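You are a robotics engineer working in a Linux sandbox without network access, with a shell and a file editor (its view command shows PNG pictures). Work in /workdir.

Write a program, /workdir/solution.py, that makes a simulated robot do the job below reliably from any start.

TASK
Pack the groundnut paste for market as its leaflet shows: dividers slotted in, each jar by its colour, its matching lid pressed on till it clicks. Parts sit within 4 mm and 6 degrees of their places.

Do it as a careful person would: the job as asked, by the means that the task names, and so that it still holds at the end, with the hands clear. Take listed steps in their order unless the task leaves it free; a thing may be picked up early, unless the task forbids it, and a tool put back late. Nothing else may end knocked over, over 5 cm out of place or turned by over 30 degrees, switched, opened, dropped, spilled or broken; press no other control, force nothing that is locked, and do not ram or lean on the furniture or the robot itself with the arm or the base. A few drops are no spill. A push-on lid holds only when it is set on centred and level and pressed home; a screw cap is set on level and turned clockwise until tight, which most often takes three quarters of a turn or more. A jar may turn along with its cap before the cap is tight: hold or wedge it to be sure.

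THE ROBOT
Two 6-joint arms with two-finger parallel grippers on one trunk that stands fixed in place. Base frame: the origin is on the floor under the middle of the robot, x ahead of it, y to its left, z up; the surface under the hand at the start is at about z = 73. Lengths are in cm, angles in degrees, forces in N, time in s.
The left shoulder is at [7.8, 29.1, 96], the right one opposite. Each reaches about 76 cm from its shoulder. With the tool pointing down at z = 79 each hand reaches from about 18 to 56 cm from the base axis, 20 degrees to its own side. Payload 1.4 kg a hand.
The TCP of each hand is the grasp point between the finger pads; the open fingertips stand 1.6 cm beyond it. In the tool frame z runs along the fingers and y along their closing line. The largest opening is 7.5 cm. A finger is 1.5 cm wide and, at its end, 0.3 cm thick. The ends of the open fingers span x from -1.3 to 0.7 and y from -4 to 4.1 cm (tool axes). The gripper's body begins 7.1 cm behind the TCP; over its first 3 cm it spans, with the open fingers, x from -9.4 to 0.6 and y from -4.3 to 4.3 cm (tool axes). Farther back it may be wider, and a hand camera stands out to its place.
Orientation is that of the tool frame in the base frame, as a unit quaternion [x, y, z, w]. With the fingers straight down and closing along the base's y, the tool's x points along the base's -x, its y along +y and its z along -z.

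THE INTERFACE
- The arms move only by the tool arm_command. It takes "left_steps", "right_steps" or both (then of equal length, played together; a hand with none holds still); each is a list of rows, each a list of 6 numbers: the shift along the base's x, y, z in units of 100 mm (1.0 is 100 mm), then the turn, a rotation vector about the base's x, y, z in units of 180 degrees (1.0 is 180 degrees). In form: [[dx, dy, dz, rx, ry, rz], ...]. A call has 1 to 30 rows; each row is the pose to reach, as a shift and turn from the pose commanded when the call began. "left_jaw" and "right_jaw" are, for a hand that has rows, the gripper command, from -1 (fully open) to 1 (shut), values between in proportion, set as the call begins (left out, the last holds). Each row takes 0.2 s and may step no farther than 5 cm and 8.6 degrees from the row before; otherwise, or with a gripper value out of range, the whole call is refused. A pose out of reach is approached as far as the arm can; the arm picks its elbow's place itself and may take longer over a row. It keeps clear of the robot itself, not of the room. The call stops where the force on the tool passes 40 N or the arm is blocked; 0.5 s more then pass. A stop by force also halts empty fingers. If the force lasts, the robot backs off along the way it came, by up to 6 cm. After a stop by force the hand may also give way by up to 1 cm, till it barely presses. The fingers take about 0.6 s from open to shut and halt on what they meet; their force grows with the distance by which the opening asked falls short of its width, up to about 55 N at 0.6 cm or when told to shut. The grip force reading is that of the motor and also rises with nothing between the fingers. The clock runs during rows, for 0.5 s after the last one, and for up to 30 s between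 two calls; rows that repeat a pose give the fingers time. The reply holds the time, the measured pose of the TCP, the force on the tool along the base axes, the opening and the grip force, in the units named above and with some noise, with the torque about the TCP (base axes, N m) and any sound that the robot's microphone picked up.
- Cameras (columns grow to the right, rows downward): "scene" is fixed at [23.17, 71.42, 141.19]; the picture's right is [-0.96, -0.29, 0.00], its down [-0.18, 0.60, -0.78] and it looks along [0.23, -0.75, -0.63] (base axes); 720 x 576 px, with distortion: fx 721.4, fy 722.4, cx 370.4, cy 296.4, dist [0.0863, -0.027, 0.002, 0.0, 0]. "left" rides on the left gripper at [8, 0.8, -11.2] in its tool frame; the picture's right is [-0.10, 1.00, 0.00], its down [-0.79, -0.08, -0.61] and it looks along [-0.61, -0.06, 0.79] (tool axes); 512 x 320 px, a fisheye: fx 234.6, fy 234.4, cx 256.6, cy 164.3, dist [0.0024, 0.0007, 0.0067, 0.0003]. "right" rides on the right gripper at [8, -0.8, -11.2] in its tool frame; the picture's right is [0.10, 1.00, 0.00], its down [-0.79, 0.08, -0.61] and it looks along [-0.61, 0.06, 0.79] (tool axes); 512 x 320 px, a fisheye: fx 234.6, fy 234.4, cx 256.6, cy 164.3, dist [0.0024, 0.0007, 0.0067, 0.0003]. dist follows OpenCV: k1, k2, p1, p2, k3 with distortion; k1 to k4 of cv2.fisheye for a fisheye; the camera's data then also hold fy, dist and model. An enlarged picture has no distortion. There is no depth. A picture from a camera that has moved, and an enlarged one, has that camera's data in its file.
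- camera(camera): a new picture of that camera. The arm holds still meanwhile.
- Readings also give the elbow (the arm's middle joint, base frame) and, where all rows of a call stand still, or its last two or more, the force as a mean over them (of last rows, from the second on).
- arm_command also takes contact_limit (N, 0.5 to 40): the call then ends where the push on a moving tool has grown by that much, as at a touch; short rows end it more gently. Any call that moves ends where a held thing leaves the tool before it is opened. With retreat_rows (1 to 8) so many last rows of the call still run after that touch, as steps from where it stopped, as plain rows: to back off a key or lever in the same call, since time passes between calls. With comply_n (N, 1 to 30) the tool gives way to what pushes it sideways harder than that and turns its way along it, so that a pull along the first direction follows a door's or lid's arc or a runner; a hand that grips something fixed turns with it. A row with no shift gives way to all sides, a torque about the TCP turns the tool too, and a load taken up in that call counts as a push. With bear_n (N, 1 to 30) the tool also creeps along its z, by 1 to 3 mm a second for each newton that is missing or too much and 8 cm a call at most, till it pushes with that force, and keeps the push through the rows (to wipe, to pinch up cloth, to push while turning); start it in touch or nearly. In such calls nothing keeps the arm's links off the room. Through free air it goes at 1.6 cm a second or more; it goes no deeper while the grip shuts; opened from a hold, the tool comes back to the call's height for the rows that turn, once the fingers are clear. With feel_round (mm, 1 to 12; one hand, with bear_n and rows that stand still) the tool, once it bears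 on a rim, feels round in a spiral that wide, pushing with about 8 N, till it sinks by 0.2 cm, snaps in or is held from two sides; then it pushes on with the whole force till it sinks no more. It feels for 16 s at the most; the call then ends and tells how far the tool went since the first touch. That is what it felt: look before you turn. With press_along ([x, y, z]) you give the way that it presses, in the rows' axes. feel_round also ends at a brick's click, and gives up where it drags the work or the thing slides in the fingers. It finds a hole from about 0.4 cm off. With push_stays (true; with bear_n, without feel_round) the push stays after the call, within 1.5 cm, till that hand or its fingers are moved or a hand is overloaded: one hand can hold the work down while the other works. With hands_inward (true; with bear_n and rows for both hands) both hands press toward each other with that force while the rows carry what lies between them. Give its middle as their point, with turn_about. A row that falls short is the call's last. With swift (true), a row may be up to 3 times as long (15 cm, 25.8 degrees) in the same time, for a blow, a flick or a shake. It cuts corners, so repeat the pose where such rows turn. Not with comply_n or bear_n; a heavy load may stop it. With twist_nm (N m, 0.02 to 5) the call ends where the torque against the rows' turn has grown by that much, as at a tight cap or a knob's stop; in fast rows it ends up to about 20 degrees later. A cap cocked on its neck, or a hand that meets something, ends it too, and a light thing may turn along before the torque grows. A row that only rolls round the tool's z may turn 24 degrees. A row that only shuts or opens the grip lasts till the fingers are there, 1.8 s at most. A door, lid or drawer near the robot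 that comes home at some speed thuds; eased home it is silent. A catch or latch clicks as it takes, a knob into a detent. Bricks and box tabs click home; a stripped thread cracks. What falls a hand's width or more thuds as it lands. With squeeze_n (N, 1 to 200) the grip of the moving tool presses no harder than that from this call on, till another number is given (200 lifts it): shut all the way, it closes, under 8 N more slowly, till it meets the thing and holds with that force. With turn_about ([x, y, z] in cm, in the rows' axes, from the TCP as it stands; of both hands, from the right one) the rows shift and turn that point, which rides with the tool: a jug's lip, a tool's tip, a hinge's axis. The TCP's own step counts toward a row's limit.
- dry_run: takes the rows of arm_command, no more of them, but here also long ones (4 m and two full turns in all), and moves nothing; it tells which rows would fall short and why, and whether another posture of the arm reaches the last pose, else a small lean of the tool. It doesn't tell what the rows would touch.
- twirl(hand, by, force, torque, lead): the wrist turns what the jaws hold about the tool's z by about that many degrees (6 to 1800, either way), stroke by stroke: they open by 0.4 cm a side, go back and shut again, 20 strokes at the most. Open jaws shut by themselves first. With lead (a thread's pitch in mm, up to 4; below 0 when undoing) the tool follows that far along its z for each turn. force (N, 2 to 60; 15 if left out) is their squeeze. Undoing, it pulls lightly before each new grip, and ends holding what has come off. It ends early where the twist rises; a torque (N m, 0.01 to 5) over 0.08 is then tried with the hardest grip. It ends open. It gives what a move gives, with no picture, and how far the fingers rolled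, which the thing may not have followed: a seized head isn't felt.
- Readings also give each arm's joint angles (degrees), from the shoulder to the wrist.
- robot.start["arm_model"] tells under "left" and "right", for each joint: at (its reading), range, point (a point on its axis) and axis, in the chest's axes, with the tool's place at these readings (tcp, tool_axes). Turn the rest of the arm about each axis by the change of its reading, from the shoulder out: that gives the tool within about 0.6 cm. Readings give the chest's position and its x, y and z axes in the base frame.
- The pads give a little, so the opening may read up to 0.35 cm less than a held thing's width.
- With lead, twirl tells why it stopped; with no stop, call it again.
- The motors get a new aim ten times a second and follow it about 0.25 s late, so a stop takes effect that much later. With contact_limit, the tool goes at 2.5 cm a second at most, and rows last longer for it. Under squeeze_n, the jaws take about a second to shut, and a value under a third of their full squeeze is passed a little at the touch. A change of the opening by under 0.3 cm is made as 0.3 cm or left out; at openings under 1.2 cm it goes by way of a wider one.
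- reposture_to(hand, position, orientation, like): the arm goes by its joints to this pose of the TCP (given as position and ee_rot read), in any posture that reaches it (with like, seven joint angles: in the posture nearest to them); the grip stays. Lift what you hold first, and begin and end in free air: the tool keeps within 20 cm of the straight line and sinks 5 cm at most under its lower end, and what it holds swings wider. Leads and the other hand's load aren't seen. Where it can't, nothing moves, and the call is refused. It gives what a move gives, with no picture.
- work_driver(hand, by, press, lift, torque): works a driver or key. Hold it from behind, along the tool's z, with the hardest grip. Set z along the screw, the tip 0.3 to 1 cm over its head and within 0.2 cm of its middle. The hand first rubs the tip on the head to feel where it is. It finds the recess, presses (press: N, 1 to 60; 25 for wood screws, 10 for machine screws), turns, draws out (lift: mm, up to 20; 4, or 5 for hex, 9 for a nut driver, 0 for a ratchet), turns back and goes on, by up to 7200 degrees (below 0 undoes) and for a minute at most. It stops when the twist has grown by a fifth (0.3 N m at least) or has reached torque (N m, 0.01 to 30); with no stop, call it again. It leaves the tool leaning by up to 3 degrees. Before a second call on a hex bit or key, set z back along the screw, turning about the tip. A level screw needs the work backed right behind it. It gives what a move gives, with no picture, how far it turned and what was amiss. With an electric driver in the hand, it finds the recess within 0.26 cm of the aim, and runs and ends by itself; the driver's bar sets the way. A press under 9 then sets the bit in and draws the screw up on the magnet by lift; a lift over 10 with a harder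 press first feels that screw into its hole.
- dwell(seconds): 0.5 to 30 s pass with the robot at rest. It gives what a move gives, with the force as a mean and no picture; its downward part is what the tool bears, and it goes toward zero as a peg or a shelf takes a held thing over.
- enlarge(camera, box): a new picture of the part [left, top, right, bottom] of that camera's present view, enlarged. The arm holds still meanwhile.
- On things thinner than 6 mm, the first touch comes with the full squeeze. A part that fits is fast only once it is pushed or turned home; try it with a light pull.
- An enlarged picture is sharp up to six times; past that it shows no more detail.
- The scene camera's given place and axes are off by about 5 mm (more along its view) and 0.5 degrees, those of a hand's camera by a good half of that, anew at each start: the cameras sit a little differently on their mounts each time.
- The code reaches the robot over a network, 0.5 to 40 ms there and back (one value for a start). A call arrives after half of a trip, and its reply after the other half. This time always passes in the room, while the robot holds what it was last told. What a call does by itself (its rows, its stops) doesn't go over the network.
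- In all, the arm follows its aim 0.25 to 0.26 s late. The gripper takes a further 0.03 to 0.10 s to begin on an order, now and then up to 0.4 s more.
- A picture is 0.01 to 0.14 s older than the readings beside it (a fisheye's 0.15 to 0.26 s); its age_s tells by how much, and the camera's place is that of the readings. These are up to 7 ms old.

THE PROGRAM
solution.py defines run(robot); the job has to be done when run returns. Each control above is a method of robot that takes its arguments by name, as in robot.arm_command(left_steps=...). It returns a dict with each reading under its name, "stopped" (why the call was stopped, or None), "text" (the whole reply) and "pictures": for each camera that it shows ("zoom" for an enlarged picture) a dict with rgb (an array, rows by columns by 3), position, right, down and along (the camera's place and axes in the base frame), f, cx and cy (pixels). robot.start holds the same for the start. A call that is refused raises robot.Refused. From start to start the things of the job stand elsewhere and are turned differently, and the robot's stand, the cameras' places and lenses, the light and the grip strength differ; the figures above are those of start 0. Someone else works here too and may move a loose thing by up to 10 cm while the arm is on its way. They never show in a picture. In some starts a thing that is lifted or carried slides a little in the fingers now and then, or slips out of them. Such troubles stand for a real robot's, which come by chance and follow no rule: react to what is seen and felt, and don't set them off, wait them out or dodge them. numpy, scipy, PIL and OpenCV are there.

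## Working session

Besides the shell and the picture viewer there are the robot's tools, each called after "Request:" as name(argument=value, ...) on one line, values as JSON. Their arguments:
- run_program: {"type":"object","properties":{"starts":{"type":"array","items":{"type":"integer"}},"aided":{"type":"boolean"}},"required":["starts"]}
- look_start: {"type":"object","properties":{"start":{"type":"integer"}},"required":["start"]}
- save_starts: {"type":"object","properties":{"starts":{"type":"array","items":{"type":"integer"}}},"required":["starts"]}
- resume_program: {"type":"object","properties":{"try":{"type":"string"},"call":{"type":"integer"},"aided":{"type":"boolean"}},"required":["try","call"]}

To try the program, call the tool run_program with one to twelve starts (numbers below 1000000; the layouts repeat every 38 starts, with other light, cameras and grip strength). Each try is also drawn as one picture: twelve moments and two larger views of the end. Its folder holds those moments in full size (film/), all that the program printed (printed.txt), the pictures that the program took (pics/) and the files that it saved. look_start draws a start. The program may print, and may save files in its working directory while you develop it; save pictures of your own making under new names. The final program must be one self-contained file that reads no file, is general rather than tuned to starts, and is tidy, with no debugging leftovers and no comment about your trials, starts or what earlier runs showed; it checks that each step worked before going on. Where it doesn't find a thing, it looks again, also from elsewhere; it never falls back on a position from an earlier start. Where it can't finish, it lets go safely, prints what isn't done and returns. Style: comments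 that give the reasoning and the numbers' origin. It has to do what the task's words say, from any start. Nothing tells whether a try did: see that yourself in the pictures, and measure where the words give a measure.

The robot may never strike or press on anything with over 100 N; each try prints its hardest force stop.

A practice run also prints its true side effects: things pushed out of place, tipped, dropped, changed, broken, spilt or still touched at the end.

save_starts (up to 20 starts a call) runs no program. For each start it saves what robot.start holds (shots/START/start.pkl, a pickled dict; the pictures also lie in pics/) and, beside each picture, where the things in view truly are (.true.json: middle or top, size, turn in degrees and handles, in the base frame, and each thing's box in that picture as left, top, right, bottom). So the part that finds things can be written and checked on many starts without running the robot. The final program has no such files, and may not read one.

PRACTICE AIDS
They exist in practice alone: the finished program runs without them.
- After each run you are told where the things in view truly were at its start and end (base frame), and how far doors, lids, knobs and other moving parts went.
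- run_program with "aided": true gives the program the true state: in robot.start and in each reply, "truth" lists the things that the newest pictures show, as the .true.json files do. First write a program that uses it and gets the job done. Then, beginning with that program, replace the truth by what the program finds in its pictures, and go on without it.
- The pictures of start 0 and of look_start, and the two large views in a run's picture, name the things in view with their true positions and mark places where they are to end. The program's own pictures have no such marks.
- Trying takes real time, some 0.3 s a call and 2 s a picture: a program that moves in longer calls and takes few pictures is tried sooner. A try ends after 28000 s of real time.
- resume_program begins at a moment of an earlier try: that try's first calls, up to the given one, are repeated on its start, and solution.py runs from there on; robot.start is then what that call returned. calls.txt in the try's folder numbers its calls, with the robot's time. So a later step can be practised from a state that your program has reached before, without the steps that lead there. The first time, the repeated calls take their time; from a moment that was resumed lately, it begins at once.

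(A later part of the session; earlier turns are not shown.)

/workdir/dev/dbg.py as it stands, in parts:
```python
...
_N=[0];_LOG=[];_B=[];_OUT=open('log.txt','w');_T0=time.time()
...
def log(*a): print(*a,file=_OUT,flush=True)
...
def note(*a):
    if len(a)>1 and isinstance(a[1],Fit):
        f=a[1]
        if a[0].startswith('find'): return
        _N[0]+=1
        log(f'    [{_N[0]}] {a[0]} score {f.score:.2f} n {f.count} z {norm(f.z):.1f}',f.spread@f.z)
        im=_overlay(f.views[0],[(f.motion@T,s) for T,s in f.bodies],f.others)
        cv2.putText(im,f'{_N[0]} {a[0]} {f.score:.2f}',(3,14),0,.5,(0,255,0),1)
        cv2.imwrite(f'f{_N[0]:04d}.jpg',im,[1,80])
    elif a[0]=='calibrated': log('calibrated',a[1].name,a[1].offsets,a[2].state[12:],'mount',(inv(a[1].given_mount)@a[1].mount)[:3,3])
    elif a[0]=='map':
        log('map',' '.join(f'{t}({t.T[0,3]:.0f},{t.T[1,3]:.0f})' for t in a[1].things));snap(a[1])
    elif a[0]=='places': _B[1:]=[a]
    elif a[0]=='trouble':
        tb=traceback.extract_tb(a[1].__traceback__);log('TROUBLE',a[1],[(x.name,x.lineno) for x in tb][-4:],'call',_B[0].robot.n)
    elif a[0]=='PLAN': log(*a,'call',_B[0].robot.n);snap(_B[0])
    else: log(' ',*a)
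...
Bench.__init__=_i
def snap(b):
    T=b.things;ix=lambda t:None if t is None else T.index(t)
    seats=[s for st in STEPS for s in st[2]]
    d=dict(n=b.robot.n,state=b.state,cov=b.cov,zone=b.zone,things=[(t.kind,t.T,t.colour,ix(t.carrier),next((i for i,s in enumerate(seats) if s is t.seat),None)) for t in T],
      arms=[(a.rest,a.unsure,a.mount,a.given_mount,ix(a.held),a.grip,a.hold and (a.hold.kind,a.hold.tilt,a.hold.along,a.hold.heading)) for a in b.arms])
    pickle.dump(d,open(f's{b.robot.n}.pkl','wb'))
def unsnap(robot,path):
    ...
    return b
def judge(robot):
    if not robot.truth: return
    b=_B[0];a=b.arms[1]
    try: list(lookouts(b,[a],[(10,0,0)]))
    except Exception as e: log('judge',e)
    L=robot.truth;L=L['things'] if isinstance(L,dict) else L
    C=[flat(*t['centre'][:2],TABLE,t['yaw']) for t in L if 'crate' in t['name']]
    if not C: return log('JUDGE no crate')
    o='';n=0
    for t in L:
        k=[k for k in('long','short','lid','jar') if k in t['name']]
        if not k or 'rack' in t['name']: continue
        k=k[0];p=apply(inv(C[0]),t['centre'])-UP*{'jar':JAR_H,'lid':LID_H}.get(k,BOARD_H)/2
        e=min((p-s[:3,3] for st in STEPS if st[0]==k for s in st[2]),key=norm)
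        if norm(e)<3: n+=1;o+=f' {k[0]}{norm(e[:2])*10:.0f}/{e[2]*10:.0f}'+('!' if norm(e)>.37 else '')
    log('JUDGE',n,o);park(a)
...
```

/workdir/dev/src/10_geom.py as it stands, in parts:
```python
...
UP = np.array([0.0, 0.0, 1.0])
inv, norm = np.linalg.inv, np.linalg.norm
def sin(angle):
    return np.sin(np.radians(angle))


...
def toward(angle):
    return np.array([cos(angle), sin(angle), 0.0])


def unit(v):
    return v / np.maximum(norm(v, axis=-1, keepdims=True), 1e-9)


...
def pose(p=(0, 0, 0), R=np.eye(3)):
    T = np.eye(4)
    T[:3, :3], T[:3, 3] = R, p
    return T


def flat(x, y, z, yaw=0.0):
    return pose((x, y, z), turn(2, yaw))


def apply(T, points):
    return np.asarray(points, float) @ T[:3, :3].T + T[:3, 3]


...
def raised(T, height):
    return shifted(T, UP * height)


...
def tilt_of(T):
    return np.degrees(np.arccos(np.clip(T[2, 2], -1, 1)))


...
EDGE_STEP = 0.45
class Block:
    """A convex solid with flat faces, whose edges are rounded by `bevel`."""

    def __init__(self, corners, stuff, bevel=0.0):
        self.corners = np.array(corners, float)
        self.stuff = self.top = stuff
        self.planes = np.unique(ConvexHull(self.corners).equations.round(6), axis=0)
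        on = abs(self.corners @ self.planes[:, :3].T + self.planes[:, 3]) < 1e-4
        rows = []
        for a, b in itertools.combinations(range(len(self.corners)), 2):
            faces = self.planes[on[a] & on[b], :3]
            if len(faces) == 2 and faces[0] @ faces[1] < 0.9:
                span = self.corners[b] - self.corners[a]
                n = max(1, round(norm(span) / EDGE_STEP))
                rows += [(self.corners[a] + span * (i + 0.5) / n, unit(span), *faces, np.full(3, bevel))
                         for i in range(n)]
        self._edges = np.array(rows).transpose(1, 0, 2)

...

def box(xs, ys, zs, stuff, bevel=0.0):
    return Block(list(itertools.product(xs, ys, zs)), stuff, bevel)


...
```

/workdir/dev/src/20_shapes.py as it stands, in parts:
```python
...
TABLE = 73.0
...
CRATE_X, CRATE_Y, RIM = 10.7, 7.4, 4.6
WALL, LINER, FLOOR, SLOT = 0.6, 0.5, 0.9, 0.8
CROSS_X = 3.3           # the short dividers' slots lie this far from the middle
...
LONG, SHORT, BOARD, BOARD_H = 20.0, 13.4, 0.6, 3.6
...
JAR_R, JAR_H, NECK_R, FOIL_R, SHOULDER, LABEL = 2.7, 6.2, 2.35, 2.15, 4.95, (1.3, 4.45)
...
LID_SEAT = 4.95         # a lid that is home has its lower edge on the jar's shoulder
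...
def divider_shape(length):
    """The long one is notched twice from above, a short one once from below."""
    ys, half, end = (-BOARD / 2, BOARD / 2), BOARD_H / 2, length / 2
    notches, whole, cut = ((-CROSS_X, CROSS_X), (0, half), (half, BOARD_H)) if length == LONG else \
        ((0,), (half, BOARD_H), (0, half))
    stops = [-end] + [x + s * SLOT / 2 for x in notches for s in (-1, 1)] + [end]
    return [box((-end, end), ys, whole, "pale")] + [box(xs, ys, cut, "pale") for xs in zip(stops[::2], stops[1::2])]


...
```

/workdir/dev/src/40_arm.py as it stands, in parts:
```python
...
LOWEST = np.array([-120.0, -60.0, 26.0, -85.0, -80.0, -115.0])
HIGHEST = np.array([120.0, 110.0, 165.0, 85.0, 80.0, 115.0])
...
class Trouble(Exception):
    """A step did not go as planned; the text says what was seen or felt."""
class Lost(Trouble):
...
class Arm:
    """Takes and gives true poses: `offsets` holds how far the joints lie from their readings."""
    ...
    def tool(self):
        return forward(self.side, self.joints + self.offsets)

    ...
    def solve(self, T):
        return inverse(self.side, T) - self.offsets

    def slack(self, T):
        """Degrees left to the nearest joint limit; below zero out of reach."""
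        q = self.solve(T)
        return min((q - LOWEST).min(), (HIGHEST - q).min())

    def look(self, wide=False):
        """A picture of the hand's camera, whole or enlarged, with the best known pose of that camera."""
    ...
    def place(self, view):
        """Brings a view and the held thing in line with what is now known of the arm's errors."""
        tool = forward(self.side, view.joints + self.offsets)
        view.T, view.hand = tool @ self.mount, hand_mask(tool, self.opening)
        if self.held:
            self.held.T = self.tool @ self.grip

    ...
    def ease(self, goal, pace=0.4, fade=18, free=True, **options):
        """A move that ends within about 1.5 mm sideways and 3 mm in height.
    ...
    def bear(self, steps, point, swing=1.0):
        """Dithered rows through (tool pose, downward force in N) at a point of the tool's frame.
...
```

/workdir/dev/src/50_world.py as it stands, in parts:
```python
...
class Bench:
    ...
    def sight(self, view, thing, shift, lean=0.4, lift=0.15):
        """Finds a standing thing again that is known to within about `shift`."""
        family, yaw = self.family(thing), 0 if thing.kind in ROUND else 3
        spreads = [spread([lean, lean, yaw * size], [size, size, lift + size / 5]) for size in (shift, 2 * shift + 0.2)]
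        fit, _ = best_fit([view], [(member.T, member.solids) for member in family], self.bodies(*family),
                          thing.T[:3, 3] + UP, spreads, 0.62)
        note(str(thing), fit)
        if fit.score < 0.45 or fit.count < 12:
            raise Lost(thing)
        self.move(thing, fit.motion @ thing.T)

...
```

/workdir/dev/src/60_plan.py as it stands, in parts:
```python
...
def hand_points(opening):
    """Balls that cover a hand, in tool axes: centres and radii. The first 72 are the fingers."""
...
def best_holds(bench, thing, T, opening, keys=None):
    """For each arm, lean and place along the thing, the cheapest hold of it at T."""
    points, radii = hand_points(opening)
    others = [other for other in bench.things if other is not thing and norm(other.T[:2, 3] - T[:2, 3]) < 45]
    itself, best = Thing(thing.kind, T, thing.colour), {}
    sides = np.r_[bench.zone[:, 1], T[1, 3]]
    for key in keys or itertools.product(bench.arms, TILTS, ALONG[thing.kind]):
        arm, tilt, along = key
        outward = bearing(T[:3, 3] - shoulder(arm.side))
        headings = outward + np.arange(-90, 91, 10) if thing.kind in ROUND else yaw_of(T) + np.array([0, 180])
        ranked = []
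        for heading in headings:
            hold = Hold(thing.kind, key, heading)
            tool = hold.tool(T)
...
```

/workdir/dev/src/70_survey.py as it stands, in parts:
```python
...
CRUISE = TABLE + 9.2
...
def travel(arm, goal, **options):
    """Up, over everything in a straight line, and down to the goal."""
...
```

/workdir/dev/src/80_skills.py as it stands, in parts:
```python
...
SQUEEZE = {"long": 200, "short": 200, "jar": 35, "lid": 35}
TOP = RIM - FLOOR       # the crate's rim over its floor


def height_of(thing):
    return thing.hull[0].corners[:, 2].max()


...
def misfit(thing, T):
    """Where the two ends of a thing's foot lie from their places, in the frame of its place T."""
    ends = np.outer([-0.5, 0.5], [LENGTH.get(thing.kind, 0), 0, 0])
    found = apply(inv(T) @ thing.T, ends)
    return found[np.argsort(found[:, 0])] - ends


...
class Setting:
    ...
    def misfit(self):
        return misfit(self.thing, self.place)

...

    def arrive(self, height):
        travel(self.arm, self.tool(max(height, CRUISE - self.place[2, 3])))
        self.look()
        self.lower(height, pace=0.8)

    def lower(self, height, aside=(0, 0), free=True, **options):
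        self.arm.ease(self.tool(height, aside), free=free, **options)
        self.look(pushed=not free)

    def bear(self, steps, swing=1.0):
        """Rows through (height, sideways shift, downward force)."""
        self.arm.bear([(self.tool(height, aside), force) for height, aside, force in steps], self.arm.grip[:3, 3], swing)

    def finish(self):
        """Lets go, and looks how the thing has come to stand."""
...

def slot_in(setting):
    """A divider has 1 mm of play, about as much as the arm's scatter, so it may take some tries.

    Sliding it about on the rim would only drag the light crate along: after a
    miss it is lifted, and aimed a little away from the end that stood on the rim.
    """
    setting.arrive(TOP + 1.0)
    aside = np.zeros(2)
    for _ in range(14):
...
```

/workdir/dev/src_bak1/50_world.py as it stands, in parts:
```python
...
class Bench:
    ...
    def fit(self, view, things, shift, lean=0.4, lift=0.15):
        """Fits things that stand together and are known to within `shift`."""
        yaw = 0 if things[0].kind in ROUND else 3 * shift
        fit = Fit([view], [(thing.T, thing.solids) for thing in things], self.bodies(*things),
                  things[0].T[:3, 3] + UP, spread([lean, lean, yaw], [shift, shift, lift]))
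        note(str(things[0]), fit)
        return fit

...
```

View /workdir/dev/v/a.png

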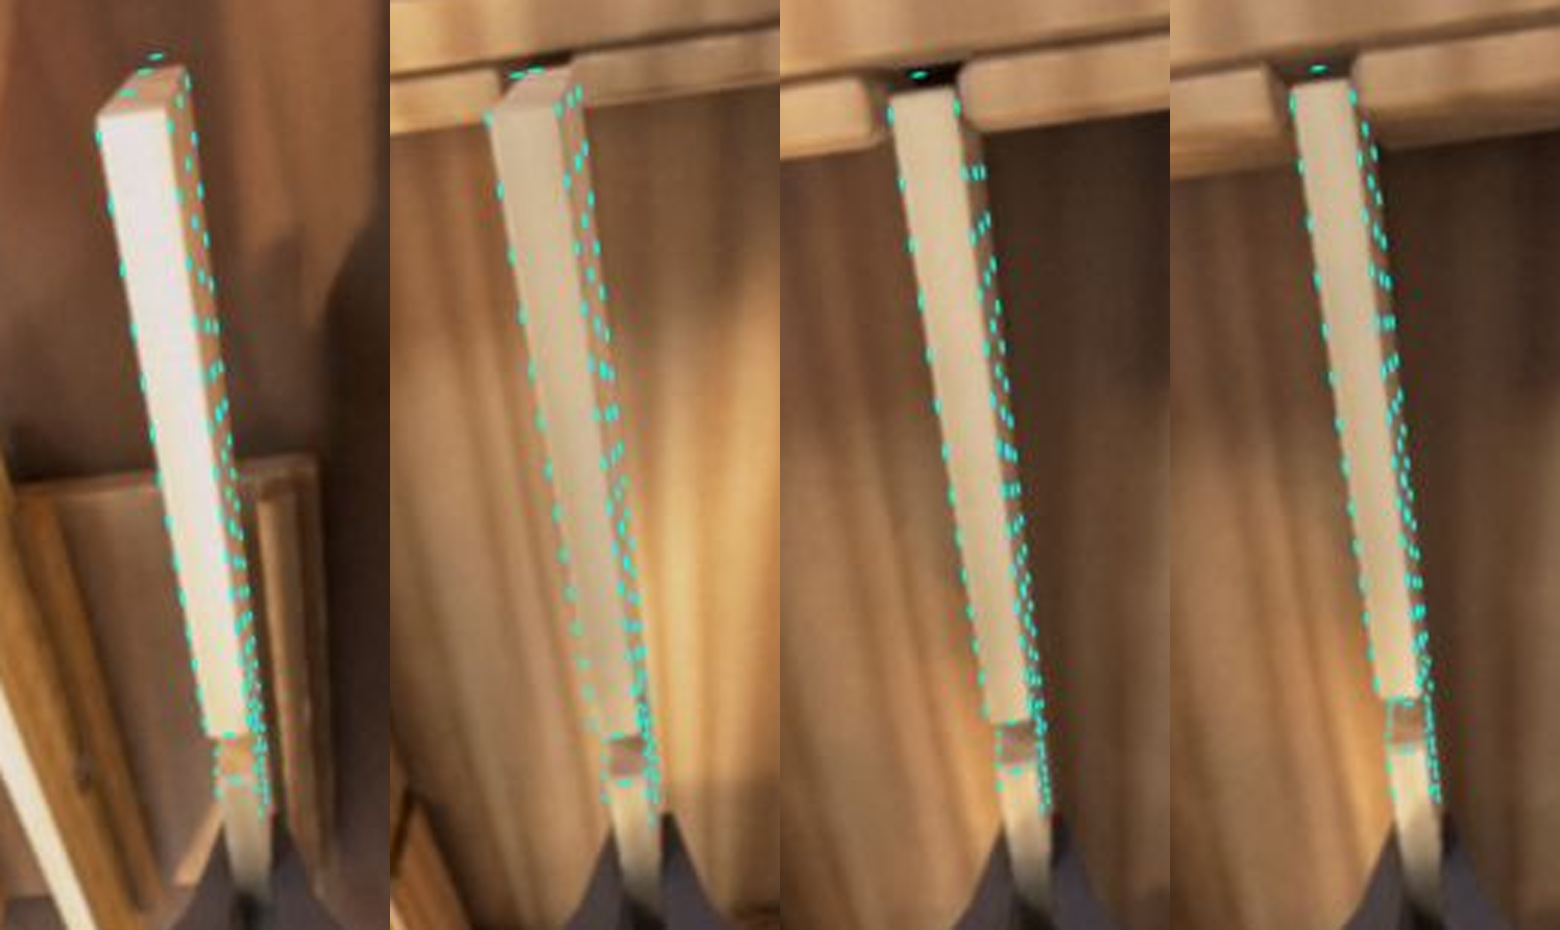

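```bash
cd /workdir/dev; python3 - <<'E'
import re
def sub(f,a,b,n=1):
    s=open(f).read();assert s.count(a)>=1,(f,a);open(f,'w').write(s.replace(a,b,n))
sub('src/10_geom.py','''    """A convex solid with flat faces, whose edges are rounded by `bevel`."""

    def __init__(self, corners, stuff, bevel=0.0):''','''    """A convex solid with flat faces, whose edges are rounded by `bevel`.

    With a `seam` of 1 or -1 its top or bottom face joins another block without a visible edge.
    """

    def __init__(self, corners, stuff, bevel=0.0, seam=0):''')
sub('src/10_geom.py','''            if len(faces) == 2 and faces[0] @ faces[1] < 0.9:
                span = self.corners[b] - self.corners[a]
                n = max(1, round(norm(span) / EDGE_STEP))
                rows += [(self.corners[a] + span * (i + 0.5) / n, unit(span), *faces, np.full(3, bevel))
                         for i in range(n)]
''','''            if len(faces) == 2 and faces[0] @ faces[1] < 0.9 and (faces[:, 2] * seam).max() < 0.9:
                span = self.corners[b] - self.corners[a]
                n = round(norm(span) / EDGE_STEP)
                # Only the short edges across a board tell where it ends, so they count threefold.
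                spots = (np.arange(n) + 0.5) / n if n > 1 else (0.28, 0.5, 0.72)
                rows += [(self.corners[a] + span * spot, unit(span), *faces, np.full(3, bevel)) for spot in spots]
''')
sub('src/10_geom.py','''def box(xs, ys, zs, stuff, bevel=0.0):
    return Block(list(itertools.product(xs, ys, zs)), stuff, bevel)''','''def box(xs, ys, zs, stuff, bevel=0.0, seam=0):
    return Block(list(itertools.product(xs, ys, zs)), stuff, bevel, seam)''')
sub('src/20_shapes.py','''    notches, whole, cut = ((-CROSS_X, CROSS_X), (0, half), (half, BOARD_H)) if length == LONG else \\
        ((0,), (half, BOARD_H), (0, half))
''','''    notches, whole, cut, side = ((-CROSS_X, CROSS_X), (0, half), (half, BOARD_H), 1) if length == LONG else \\
        ((0,), (half, BOARD_H), (0, half), -1)
''')
sub('src/20_shapes.py','''    return [box((-end, end), ys, whole, "pale")] + [box(xs, ys, cut, "pale") for xs in zip(stops[::2], stops[1::2])]''',
'''    teeth = [box(xs, ys, cut, "pale", seam=-side) for xs in zip(stops[::2], stops[1::2])]
    return [box((-end, end), ys, whole, "pale", seam=side)] + teeth''')
sub('src/60_plan.py','''    points, radii = hand_points(opening)
    others =''','''    points, radii = hand_points(opening)
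    # A thing may have been seen a few millimetres too low.
    T = raised(T, max(0, TABLE - T[2, 3]))
    others =''')
sub('src/40_arm.py','''            q = self.solve(T)
            drops''','''            q = np.clip(self.solve(T), LOWEST, HIGHEST)
            drops''')
sub('src/50_world.py','''        if fit.score < 0.45 or fit.count < 12:
            raise Lost(thing)''','''        # In the crate half of a thing's edges lie in the dark.
        if fit.score < (0.45 if thing.seat is None else 0.22) or fit.count < 12:
            raise Lost(thing)''')
s=open('src/80_skills.py').read()
i=s.index('    def arrive(self, height):');j=s.index('    def lower(self')
s=s[:i]+'''    def arrive(self, height):
        """The first careful move shows how the arm sags here, so it must end 2 cm clear of everything."""
        travel(self.arm, self.tool(max(height + 1.5, CRUISE - self.place[2, 3])))
        self.look()
        self.arm.unsure += 1
        self.lower(height, pace=0.8, fade=14)

    def hover(self, height):
        for _ in range(4):
            self.lower(height, fade=14)
            if abs(self.misfit[:, :2]).max() < 0.3:
                return

'''+s[j:]
i=s.index('def slot_in(')
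s=s[:i]+'''def past_rim(setting, aside):
    """Lets a divider come down on its slots with a light push."""
    setting.hover(TOP + 0.9)
    setting.bear([(TOP, aside, force) for force in np.r_[[-1.5] * 4, np.linspace(-1.5, 2.8, 14), [2.8] * 4]])
    setting.look(pushed=True)
    return setting.height < TOP - 0.35


def past_notch(setting):
    """Halfway down the notches have to meet; if they don't, the divider is stirred in its slots."""
    for radius in (0, 0.3, 0.5):
        steps = [(height, (0, 0), 0) for height in np.linspace(max(setting.height, NOTCH + 0.4), NOTCH - 0.2, 7)]
        steps += [(NOTCH - 0.2, radius * sin(180 * t) * toward(720 * t)[:2], 2.8 * t) for t in np.linspace(0, 1, 22)]
        setting.bear(steps)
        setting.look(pushed=True)
        if setting.misfit[:, 2].mean() < NOTCH - 0.5:
            return True
    return False


def slot_in(setting):
    """A divider has 1 mm of play, about as much as the arm's scatter, so it may take some tries.

    Sliding it about on the rim would only drag the light crate along: after a
    miss it is lifted, and aimed a little away from the end that stood on the rim.
    """
    setting.arrive(TOP + 2.5)
    aside = np.zeros(2)
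    for _ in range(14):
        if past_rim(setting, aside):
            if setting.thing.kind == "long" or past_notch(setting):
                break
        elif abs(step := np.diff(setting.misfit[:, 2])[0]) > 0.3:
            aside[0] = 0.6 * aside[0] - 0.08 * np.sign(step)
        setting.arm.ease(setting.tool(TOP + 1.2), pace=0.5, fade=4, free=False)
    else:
        raise Trouble(f"the {setting.thing} does not enter its slots")
    for force in (1.5, 4.0):
        heights = np.r_[np.linspace(setting.height, 0, 12), [0] * 6]
        setting.bear([(height, (0, 0), push) for height, push in zip(heights, np.linspace(0, force, 18))])
        setting.look(pushed=True)
        if setting.misfit[:, 2].mean() < 0.4:
            break
    else:
        raise Trouble(f"the {setting.thing} sticks {setting.height:.1f} cm over the floor")
    setting.bear([(0, (0, 0), push) for push in np.linspace(force, 0.3, 4)])
    setting.finish()


def centre(setting):
    """Stands the held jar down, and again until it stands in the middle of its cell."""
    aside = np.zeros(2)
    for _ in range(5):
        setting.lower(-0.1, aside, fade=12, free=False)
        if norm(setting.misfit[0, :2]) < 0.2 or setting.height > 0.5:
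            break
        aside -= 0.4 * setting.misfit[0, :2]
        setting.arm.ease(setting.tool(0.9), fade=8, free=False)
    if setting.height > 0.5:
        raise Trouble(f"the {setting.thing} sticks {setting.height:.1f} cm over its place")


def stand_in(setting):
    """A jar has 3 mm of play each way in its cell."""
    setting.arrive(7.0)
    for _ in range(5):
        setting.hover(TOP + 0.7)
        setting.lower(TOP - 1.2, pace=0.15, fade=6, free=False)
        if setting.height < TOP - 0.6:
            break
    else:
        raise Trouble(f"the {setting.thing} does not enter its cell")
    centre(setting)
    setting.finish()


def cap(setting):
    """Sets the lid on, presses ever harder until it snaps, and moves the jar back to the middle of its cell."""
    arm, neck = setting.arm, JAR_H - LID_SEAT
    setting.arrive(neck + 3.0)
    for _ in range(6):
        setting.hover(neck + 0.7)
        setting.lower(0.15, pace=0.1, fade=6, free=False)
        if setting.height < 0.6 and tilt_of(setting.thing.T) < 5:
            break
    else:
        raise Trouble(f"the {setting.thing} does not go on its jar")
    snaps, force = arm.snaps, 0
    while arm.snaps == snaps and force < 30:
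        setting.bear([(0.1, (0, 0), force + min(5, step)) for step in range(1, 11)], swing=0.6)
        force += 5
        note("press", force, arm.reply[arm.name + "_wrist_force"])
    setting.bear([(0, (0, 0), step) for step in np.linspace(force, 0, 14)], swing=0.6)
    if arm.snaps == snaps:
        raise Trouble(f"the {setting.thing} does not snap under {force} N")
    jar, setting.jar = setting.jar, None
    setting.look(pushed=True)
    if norm(setting.misfit[0, :2]) > 0.2:
        arm.ease(setting.tool(1.2), fade=8, free=False)
        centre(setting)
    setting.finish()
    jar.T = setting.thing.T @ pose(-LID_SEAT * UP)
'''
s=s.replace('''TOP = RIM - FLOOR       # the crate's rim over its floor
''','''TOP = RIM - FLOOR       # the crate's rim over its floor
NOTCH = 1.6             # a short divider whose notch misses the long one's stands this high
''')
open('src/80_skills.py','w').write(s)

s=open('dbg.py').read()
s=s.replace('''def snap(b):
''','''def snap(b,prefix='s',**extra):
''').replace('''    pickle.dump(d,open(f's{b.robot.n}.pkl','wb'))''','''    pickle.dump(dict(d,**extra),open(f'{prefix}{b.robot.n}.pkl','wb'))''')
s=s.replace('''def judge(robot):''','''def _truth():
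    L=_B[0].robot.truth
    return (L['things'] if isinstance(L,dict) else L) or []
_look=Arm.look
def _l(self,wide=False):
    v=_look(self,wide);b=_B[0]
    if len(b.things)>10 and not wide:
        f=sys._getframe(1);snap(b,'L',arm=self.name,joints=v.joints,opening=self.opening,truth=_truth(),who=(f.f_code.co_name,f.f_back.f_code.co_name,f.f_back.f_back.f_code.co_name),pushed=f.f_locals.get('pushed'),N=_N[0])
    return v
Arm.look=_l
def _true_misfit(s):
    L=_truth();k=s.thing.kind
    C=[flat(*t['centre'][:2],t['foot_top_z'][0],t['yaw']) for t in L if 'crate' in t['name']]
    def near(kind,p): return min((t for t in L if kind in t['name'] and 'rack' not in t['name']),key=lambda t:norm(t['centre']-p),default=None)
    h=height_of(s.thing)/2;t=near(k,apply(s.thing.T,h*UP))
    if not C or not t: return ''
    P=C[0]@s.seat
    if s.jar: P[:3,3]=near('jar',apply(s.jar.T,3.1*UP))['centre']+UP*(LID_SEAT-3.1)
    return f"TRUE {apply(inv(P),t['centre'])-h*UP} tilt {t['tilt']} dz {np.diff(t['foot_top_z'])[0]-2*h:.1f} EST {apply(inv(s.place)@s.thing.T,h*UP)-h*UP}"
def judge(robot):''')
s=s.replace('''    elif a[0]=='PLAN':''','''    elif a[0]=='   misfit': log(' ',*a,_true_misfit(sys._getframe(1).f_locals['self']),_B[0].robot.n)
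    elif a[0]=='PLAN':''')
open('dbg.py','w').write(s)
E
./mk.sh dbg.py
```

```text
(no output)
```

Request:
run_program(starts=[0,3,5,21,1,2], aided=true)

```text
start 0: the program ran to its end; ended at 424 s after 222 calls; force stops 0; side effects: gm crank was pushed out of place; pc short1 is still touched; picture: runs/025_start0/film.png
truly, at the start (base frame, cm): market crate middle [51.3, 2.2, 75.3], turned -89.0 degrees; long divider middle [37.0, 2.7, 75.6], turned -72.0 degrees; short divider middle [29.0, 0.0, 75.6], turned -72.0 degrees; short divider middle [33.0, 1.4, 75.6], turned -72.0 degrees; smooth paste jar middle [61.7, 19.0, 76.1], turned -107.0 degrees; smooth paste jar middle [51.1, 30.3, 76.1], turned 172.0 degrees; smooth paste jar middle [37.3, 16.7, 76.1], turned -86.0 degrees; crunchy paste jar middle [63.3, 27.7, 76.1], turned 46.0 degrees; crunchy paste jar middle [51.9, 17.4, 76.1], turned -91.0 degrees; crunchy paste jar middle [39.0, 26.3, 76.1], turned -55.0 degrees; jar lid middle [61.2, -25.3, 73.8], turned 93.0 degrees; jar lid middle [53.5, -14.3, 73.8], turned -56.0 degrees; jar lid middle [38.3, -29.6, 73.8], turned -174.0 degrees; jar lid middle [63.3, -14.6, 73.8], turned 36.0 degrees; jar lid middle [46.6, -25.4, 73.8], turned 96.0 degrees; jar lid middle [36.2, -14.7, 73.8], turned -122.0 degrees
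truly, at the end (base frame, cm): market crate middle [42.4, 33.8, 79.2], turned -71.0 degrees; long divider middle [42.5, 34.0, 79.5], turned -71.0 degrees; short divider middle [43.6, 30.9, 79.9], turned 16.0 degrees; short divider middle [28.3, 37.9, 98.8], turned 0.0 degrees; smooth paste jar middle [61.7, 19.0, 76.1], turned -107.0 degrees; smooth paste jar middle [53.8, 31.2, 76.1], turned 159.0 degrees; smooth paste jar middle [36.8, 16.4, 76.1], turned -85.0 degrees; crunchy paste jar middle [63.3, 27.7, 76.1], turned 46.0 degrees; crunchy paste jar middle [51.7, 18.3, 76.1], turned -96.0 degrees; crunchy paste jar middle [38.4, 25.8, 76.1], turned -54.0 degrees; jar lid middle [61.2, -25.3, 73.8], turned 93.0 degrees; jar lid middle [53.5, -14.3, 73.8], turned -56.0 degrees; jar lid middle [38.3, -29.6, 73.8], turned -174.0 degrees; jar lid middle [63.3, -14.6, 73.8], turned 36.0 degrees; jar lid middle [46.6, -25.4, 73.8], turned 96.0 degrees; jar lid middle [36.2, -14.7, 73.8], turned -122.0 degrees
Trouble: the crate is not where it was.
Not finished: the crate is not where it was.

start 3: the program ran to its end; ended at 1287 s after 692 calls; force stops 0; side effects: none; picture: runs/025_start3/film.png
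truly, at the start (base frame, cm): market crate middle [48.6, 1.6, 75.3], turned -93.0 degrees; long divider middle [31.2, 0.1, 75.6], turned -58.0 degrees; short divider middle [24.1, -4.2, 75.6], turned -58.0 degrees; short divider middle [27.7, -2.0, 75.6], turned -58.0 degrees; smooth paste jar middle [62.5, 20.9, 76.1], turned 156.0 degrees; smooth paste jar middle [44.5, 26.9, 76.1], turned -85.0 degrees; smooth paste jar middle [30.3, 20.0, 76.1], turned -36.0 degrees; crunchy paste jar middle [53.5, 26.9, 76.1], turned -110.0 degrees; crunchy paste jar middle [48.4, 18.4, 76.1], turned 114.0 degrees; crunchy paste jar middle [36.6, 28.5, 76.1], turned -174.0 degrees; jar lid middle [55.2, -29.3, 73.8], turned 49.0 degrees; jar lid middle [44.3, -14.3, 73.8], turned 5.0 degrees; jar lid middle [32.5, -27.5, 73.8], turned -172.0 degrees; jar lid middle [53.1, -16.4, 73.8], turned 11.0 degrees; jar lid middle [45.0, -26.7, 73.8], turned -15.0 degrees; jar lid middle [31.6, -15.8, 73.8], turned 16.0 degrees
truly, at the end (base frame, cm): market crate middle [45.4, 3.8, 75.3], turned -94.0 degrees; long divider middle [45.5, 3.8, 75.6], turned -94.0 degrees; short divider middle [45.7, 7.1, 75.6], turned -4.0 degrees; short divider middle [45.3, 0.5, 75.6], turned -4.0 degrees; smooth paste jar middle [41.7, -2.4, 76.9], turned 121.0 degrees; smooth paste jar middle [41.9, 3.9, 76.9], turned -127.0 degrees; smooth paste jar middle [42.5, 10.5, 76.9], turned -65.0 degrees; crunchy paste jar middle [49.1, 10.1, 76.9], turned -163.0 degrees; crunchy paste jar middle [48.1, -3.1, 76.9], turned 77.0 degrees; crunchy paste jar middle [48.4, 3.3, 76.9], turned 137.0 degrees; jar lid middle [41.7, -2.4, 79.6], turned 10.0 degrees; jar lid middle [41.9, 3.9, 79.6], turned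 26.0 degrees; jar lid middle [42.5, 10.5, 79.6], turned -124.0 degrees; jar lid middle [48.4, 3.3, 79.6], turned 31.0 degrees; jar lid middle [48.1, -3.1, 79.6], turned 33.0 degrees; jar lid middle [49.1, 10.1, 79.6], turned 51.0 degrees
The crate is packed.

start 5: the program ran to its end; ended at 706 s after 388 calls; force stops 0; side effects: none; picture: runs/025_start5/film.png
truly, at the start (base frame, cm): market crate middle [51.5, 11.5, 75.3], turned -90.0 degrees; long divider middle [39.1, 12.9, 75.6], turned -102.0 degrees; short divider middle [30.9, 14.7, 75.6], turned -102.0 degrees; short divider middle [35.0, 13.8, 75.6], turned -102.0 degrees; smooth paste jar middle [64.4, 24.3, 76.1], turned -116.0 degrees; smooth paste jar middle [49.5, 36.9, 76.1], turned -85.0 degrees; smooth paste jar middle [38.6, 27.5, 76.1], turned -88.0 degrees; crunchy paste jar middle [58.6, 34.0, 76.1], turned -145.0 degrees; crunchy paste jar middle [47.4, 28.5, 76.1], turned -72.0 degrees; crunchy paste jar middle [37.5, 35.5, 76.1], turned -109.0 degrees; jar lid middle [62.8, -13.7, 73.8], turned -1.0 degrees; jar lid middle [51.5, -8.3, 73.8], turned -63.0 degrees; jar lid middle [36.0, -16.7, 73.8], turned -104.0 degrees; jar lid middle [62.9, -5.5, 73.8], turned -85.0 degrees; jar lid middle [49.3, -19.4, 73.8], turned 155.0 degrees; jar lid middle [34.8, -5.3, 73.8], turned 40.0 degrees
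truly, at the end (base frame, cm): market crate middle [47.2, 13.7, 75.3], turned -91.0 degrees; long divider middle [47.1, 13.7, 75.6], turned -91.0 degrees; short divider middle [47.1, 10.4, 75.6], turned -1.0 degrees; short divider middle [47.3, 17.0, 75.6], turned -1.0 degrees; smooth paste jar middle [64.4, 24.3, 76.1], turned -116.0 degrees; smooth paste jar middle [49.5, 36.9, 76.1], turned -85.0 degrees; smooth paste jar middle [38.6, 27.5, 76.1], turned -88.0 degrees; crunchy paste jar middle [50.6, 13.7, 76.9], turned 164.0 degrees; crunchy paste jar middle [50.9, 20.2, 76.9], turned -121.0 degrees; crunchy paste jar middle [50.6, 7.0, 76.9], turned -147.0 degrees; jar lid middle [62.8, -13.7, 73.8], turned -1.0 degrees; jar lid middle [51.5, -8.3, 73.8], turned -63.0 degrees; jar lid middle [36.0, -16.7, 73.8], turned -104.0 degrees; jar lid middle [62.9, -5.5, 73.8], turned -85.0 degrees; jar lid middle [49.3, -19.4, 73.8], turned 155.0 degrees; jar lid middle [34.8, -5.3, 73.8], turned 40.0 degrees
Trouble: the red jar is not where it was.
Trouble: the yellow jar is not where it was.
Trouble: the yellow jar is not where it was.
Trouble: the yellow jar is not where it was.
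Trouble: the yellow jar is not where it was.
Trouble: the yellow jar is not where it was.
Trouble: the yellow jar is not where it was.
Not finished: a yellow jar could not be packed.

start 21: the program ran to its end; ended at 409 s after 203 calls; force stops 0; side effects: pc short0 is still touched; picture: runs/025_start21/film.png
truly, at the start (base frame, cm): market crate middle [45.0, 6.1, 75.3], turned -95.0 degrees; long divider middle [33.0, 4.8, 75.6], turned -91.0 degrees; short divider middle [24.6, 5.0, 75.6], turned -91.0 degrees; short divider middle [28.8, 4.9, 75.6], turned -91.0 degrees; smooth paste jar middle [53.7, 22.2, 76.1], turned -169.0 degrees; smooth paste jar middle [44.5, 31.9, 76.1], turned -85.0 degrees; smooth paste jar middle [34.4, 25.7, 76.1], turned -89.0 degrees; crunchy paste jar middle [61.9, 32.2, 76.1], turned -93.0 degrees; crunchy paste jar middle [44.0, 22.3, 76.1], turned -93.0 degrees; crunchy paste jar middle [32.8, 35.2, 76.1], turned 122.0 degrees; jar lid middle [61.0, -23.2, 73.8], turned -16.0 degrees; jar lid middle [44.4, -10.4, 73.8], turned 14.0 degrees; jar lid middle [33.7, -25.1, 73.8], turned 170.0 degrees; jar lid middle [52.3, -9.9, 73.8], turned 2.0 degrees; jar lid middle [47.7, -21.1, 73.8], turned -108.0 degrees; jar lid middle [35.8, -12.8, 73.8], turned -10.0 degrees
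truly, at the end (base frame, cm): market crate middle [38.0, 9.4, 75.3], turned -91.0 degrees; long divider middle [38.0, 9.5, 75.6], turned -91.0 degrees; short divider middle [26.2, 39.1, 98.5], turned 4.0 degrees; short divider middle [24.9, 5.7, 75.6], turned -91.0 degrees; smooth paste jar middle [53.7, 22.2, 76.1], turned -169.0 degrees; smooth paste jar middle [44.5, 31.9, 76.1], turned -85.0 degrees; smooth paste jar middle [34.4, 25.7, 76.1], turned -89.0 degrees; crunchy paste jar middle [61.9, 32.2, 76.1], turned -93.0 degrees; crunchy paste jar middle [43.9, 22.7, 76.1], turned -96.0 degrees; crunchy paste jar middle [32.8, 35.2, 76.1], turned 122.0 degrees; jar lid middle [61.0, -23.2, 73.8], turned -16.0 degrees; jar lid middle [44.4, -10.4, 73.8], turned 14.0 degrees; jar lid middle [33.7, -25.1, 73.8], turned 170.0 degrees; jar lid middle [52.3, -9.9, 73.8], turned 2.0 degrees; jar lid middle [47.7, -21.1, 73.8], turned -108.0 degrees; jar lid middle [35.8, -12.8, 73.8], turned -10.0 degrees
Trouble: the short divider is not seen in the fingers.
Trouble: the short divider is not seen in the fingers.
Trouble: the short divider is not seen in the fingers.
Trouble: the short divider is not seen in the fingers.
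Trouble: the short divider is not seen in the fingers.
Trouble: the short divider is not seen in the fingers.
Not finished: a short divider could not be packed.

start 1: the program ran to its end; ended at 274 s after 138 calls; force stops 0; side effects: pc short0 is still touched; picture: runs/025_start1/film.png
truly, at the start (base frame, cm): market crate middle [51.5, -8.5, 75.3], turned -90.0 degrees; long divider middle [38.1, -6.8, 75.6], turned -104.0 degrees; short divider middle [29.9, -4.8, 75.6], turned -104.0 degrees; short divider middle [34.0, -5.8, 75.6], turned -104.0 degrees; smooth paste jar middle [56.3, 7.3, 76.1], turned -15.0 degrees; smooth paste jar middle [47.0, 16.6, 76.1], turned -83.0 degrees; smooth paste jar middle [36.6, 7.9, 76.1], turned 12.0 degrees; crunchy paste jar middle [65.2, 14.3, 76.1], turned -107.0 degrees; crunchy paste jar middle [46.9, 9.1, 76.1], turned 95.0 degrees; crunchy paste jar middle [38.3, 17.9, 76.1], turned -64.0 degrees; jar lid middle [68.7, -39.6, 73.8], turned 142.0 degrees; jar lid middle [48.1, -24.1, 73.8], turned 166.0 degrees; jar lid middle [32.3, -34.4, 73.8], turned 100.0 degrees; jar lid middle [60.2, -25.8, 73.8], turned 70.0 degrees; jar lid middle [56.2, -36.2, 73.8], turned 14.0 degrees; jar lid middle [36.0, -22.2, 73.8], turned 1.0 degrees
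truly, at the end (base frame, cm): market crate middle [28.9, -40.5, 96.6], turned -90.0 degrees; long divider middle [28.8, -40.5, 96.9], turned -90.0 degrees; short divider middle [28.9, -37.3, 98.6], turned 180.0 degrees; short divider middle [34.1, -5.7, 75.6], turned -104.0 degrees; smooth paste jar middle [56.3, 7.3, 76.1], turned -15.0 degrees; smooth paste jar middle [47.0, 16.6, 76.1], turned -83.0 degrees; smooth paste jar middle [36.6, 7.9, 76.1], turned 12.0 degrees; crunchy paste jar middle [65.2, 14.3, 76.1], turned -107.0 degrees; crunchy paste jar middle [46.9, 9.1, 76.1], turned 95.0 degrees; crunchy paste jar middle [38.3, 17.9, 76.1], turned -64.0 degrees; jar lid middle [68.7, -39.6, 73.8], turned 142.0 degrees; jar lid middle [48.1, -24.1, 73.8], turned 166.0 degrees; jar lid middle [32.3, -34.4, 73.8], turned 100.0 degrees; jar lid middle [60.2, -25.8, 73.8], turned 70.0 degrees; jar lid middle [56.2, -36.2, 73.8], turned 14.0 degrees; jar lid middle [36.0, -22.2, 73.8], turned 1.0 degrees
Not finished: row 1 steps farther than a row can; nothing moved.

start 2: the program ran to its end; ended at 235 s after 121 calls; force stops 0; side effects: pc long is still touched; picture: runs/025_start2/film.png
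truly, at the start (base frame, cm): market crate middle [55.8, -10.1, 75.3], turned -89.0 degrees; long divider middle [45.2, -8.3, 75.6], turned -89.0 degrees; short divider middle [36.8, -8.4, 75.6], turned -89.0 degrees; short divider middle [41.0, -8.3, 75.6], turned -89.0 degrees; smooth paste jar middle [67.3, 6.6, 76.1], turned -162.0 degrees; smooth paste jar middle [55.5, 17.1, 76.1], turned -84.0 degrees; smooth paste jar middle [42.0, 7.7, 76.1], turned -59.0 degrees; crunchy paste jar middle [69.7, 16.1, 76.1], turned -168.0 degrees; crunchy paste jar middle [58.8, 8.0, 76.1], turned -75.0 degrees; crunchy paste jar middle [46.4, 16.7, 76.1], turned -51.0 degrees; jar lid middle [68.7, -34.7, 73.8], turned 174.0 degrees; jar lid middle [55.8, -26.2, 73.8], turned -1.0 degrees; jar lid middle [40.5, -34.0, 73.8], turned -1.0 degrees; jar lid middle [68.9, -23.6, 73.8], turned -20.0 degrees; jar lid middle [58.6, -33.9, 73.8], turned 94.0 degrees; jar lid middle [38.6, -23.2, 73.8], turned 176.0 degrees
truly, at the end (base frame, cm): market crate middle [55.8, -10.1, 75.3], turned -89.0 degrees; long divider middle [25.5, -37.8, 100.1], turned 179.0 degrees; short divider middle [36.6, -8.5, 75.6], turned -89.0 degrees; short divider middle [40.8, -8.4, 75.6], turned -89.0 degrees; smooth paste jar middle [67.3, 6.6, 76.1], turned -162.0 degrees; smooth paste jar middle [55.5, 17.1, 76.1], turned -84.0 degrees; smooth paste jar middle [42.0, 7.7, 76.1], turned -59.0 degrees; crunchy paste jar middle [69.7, 16.1, 76.1], turned -168.0 degrees; crunchy paste jar middle [58.8, 8.0, 76.1], turned -75.0 degrees; crunchy paste jar middle [46.4, 16.7, 76.1], turned -51.0 degrees; jar lid middle [68.7, -34.7, 73.8], turned 174.0 degrees; jar lid middle [55.8, -26.2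, 73.8], turned -1.0 degrees; jar lid middle [40.5, -34.0, 73.8], turned -1.0 degrees; jar lid middle [68.9, -23.6, 73.8], turned -20.0 degrees; jar lid middle [58.6, -33.9, 73.8], turned 94.0 degrees; jar lid middle [38.6, -23.2, 73.8], turned 176.0 degrees
Trouble: the long divider is not seen in the fingers.
Trouble: the long divider is not seen in the fingers.
Trouble: the long divider is not seen in the fingers.
Trouble: the long divider is not seen in the fingers.
Trouble: the long divider is not seen in the fingers.
Trouble: the long divider is not seen in the fingers.
Not finished: a long divider could not be packed.
```

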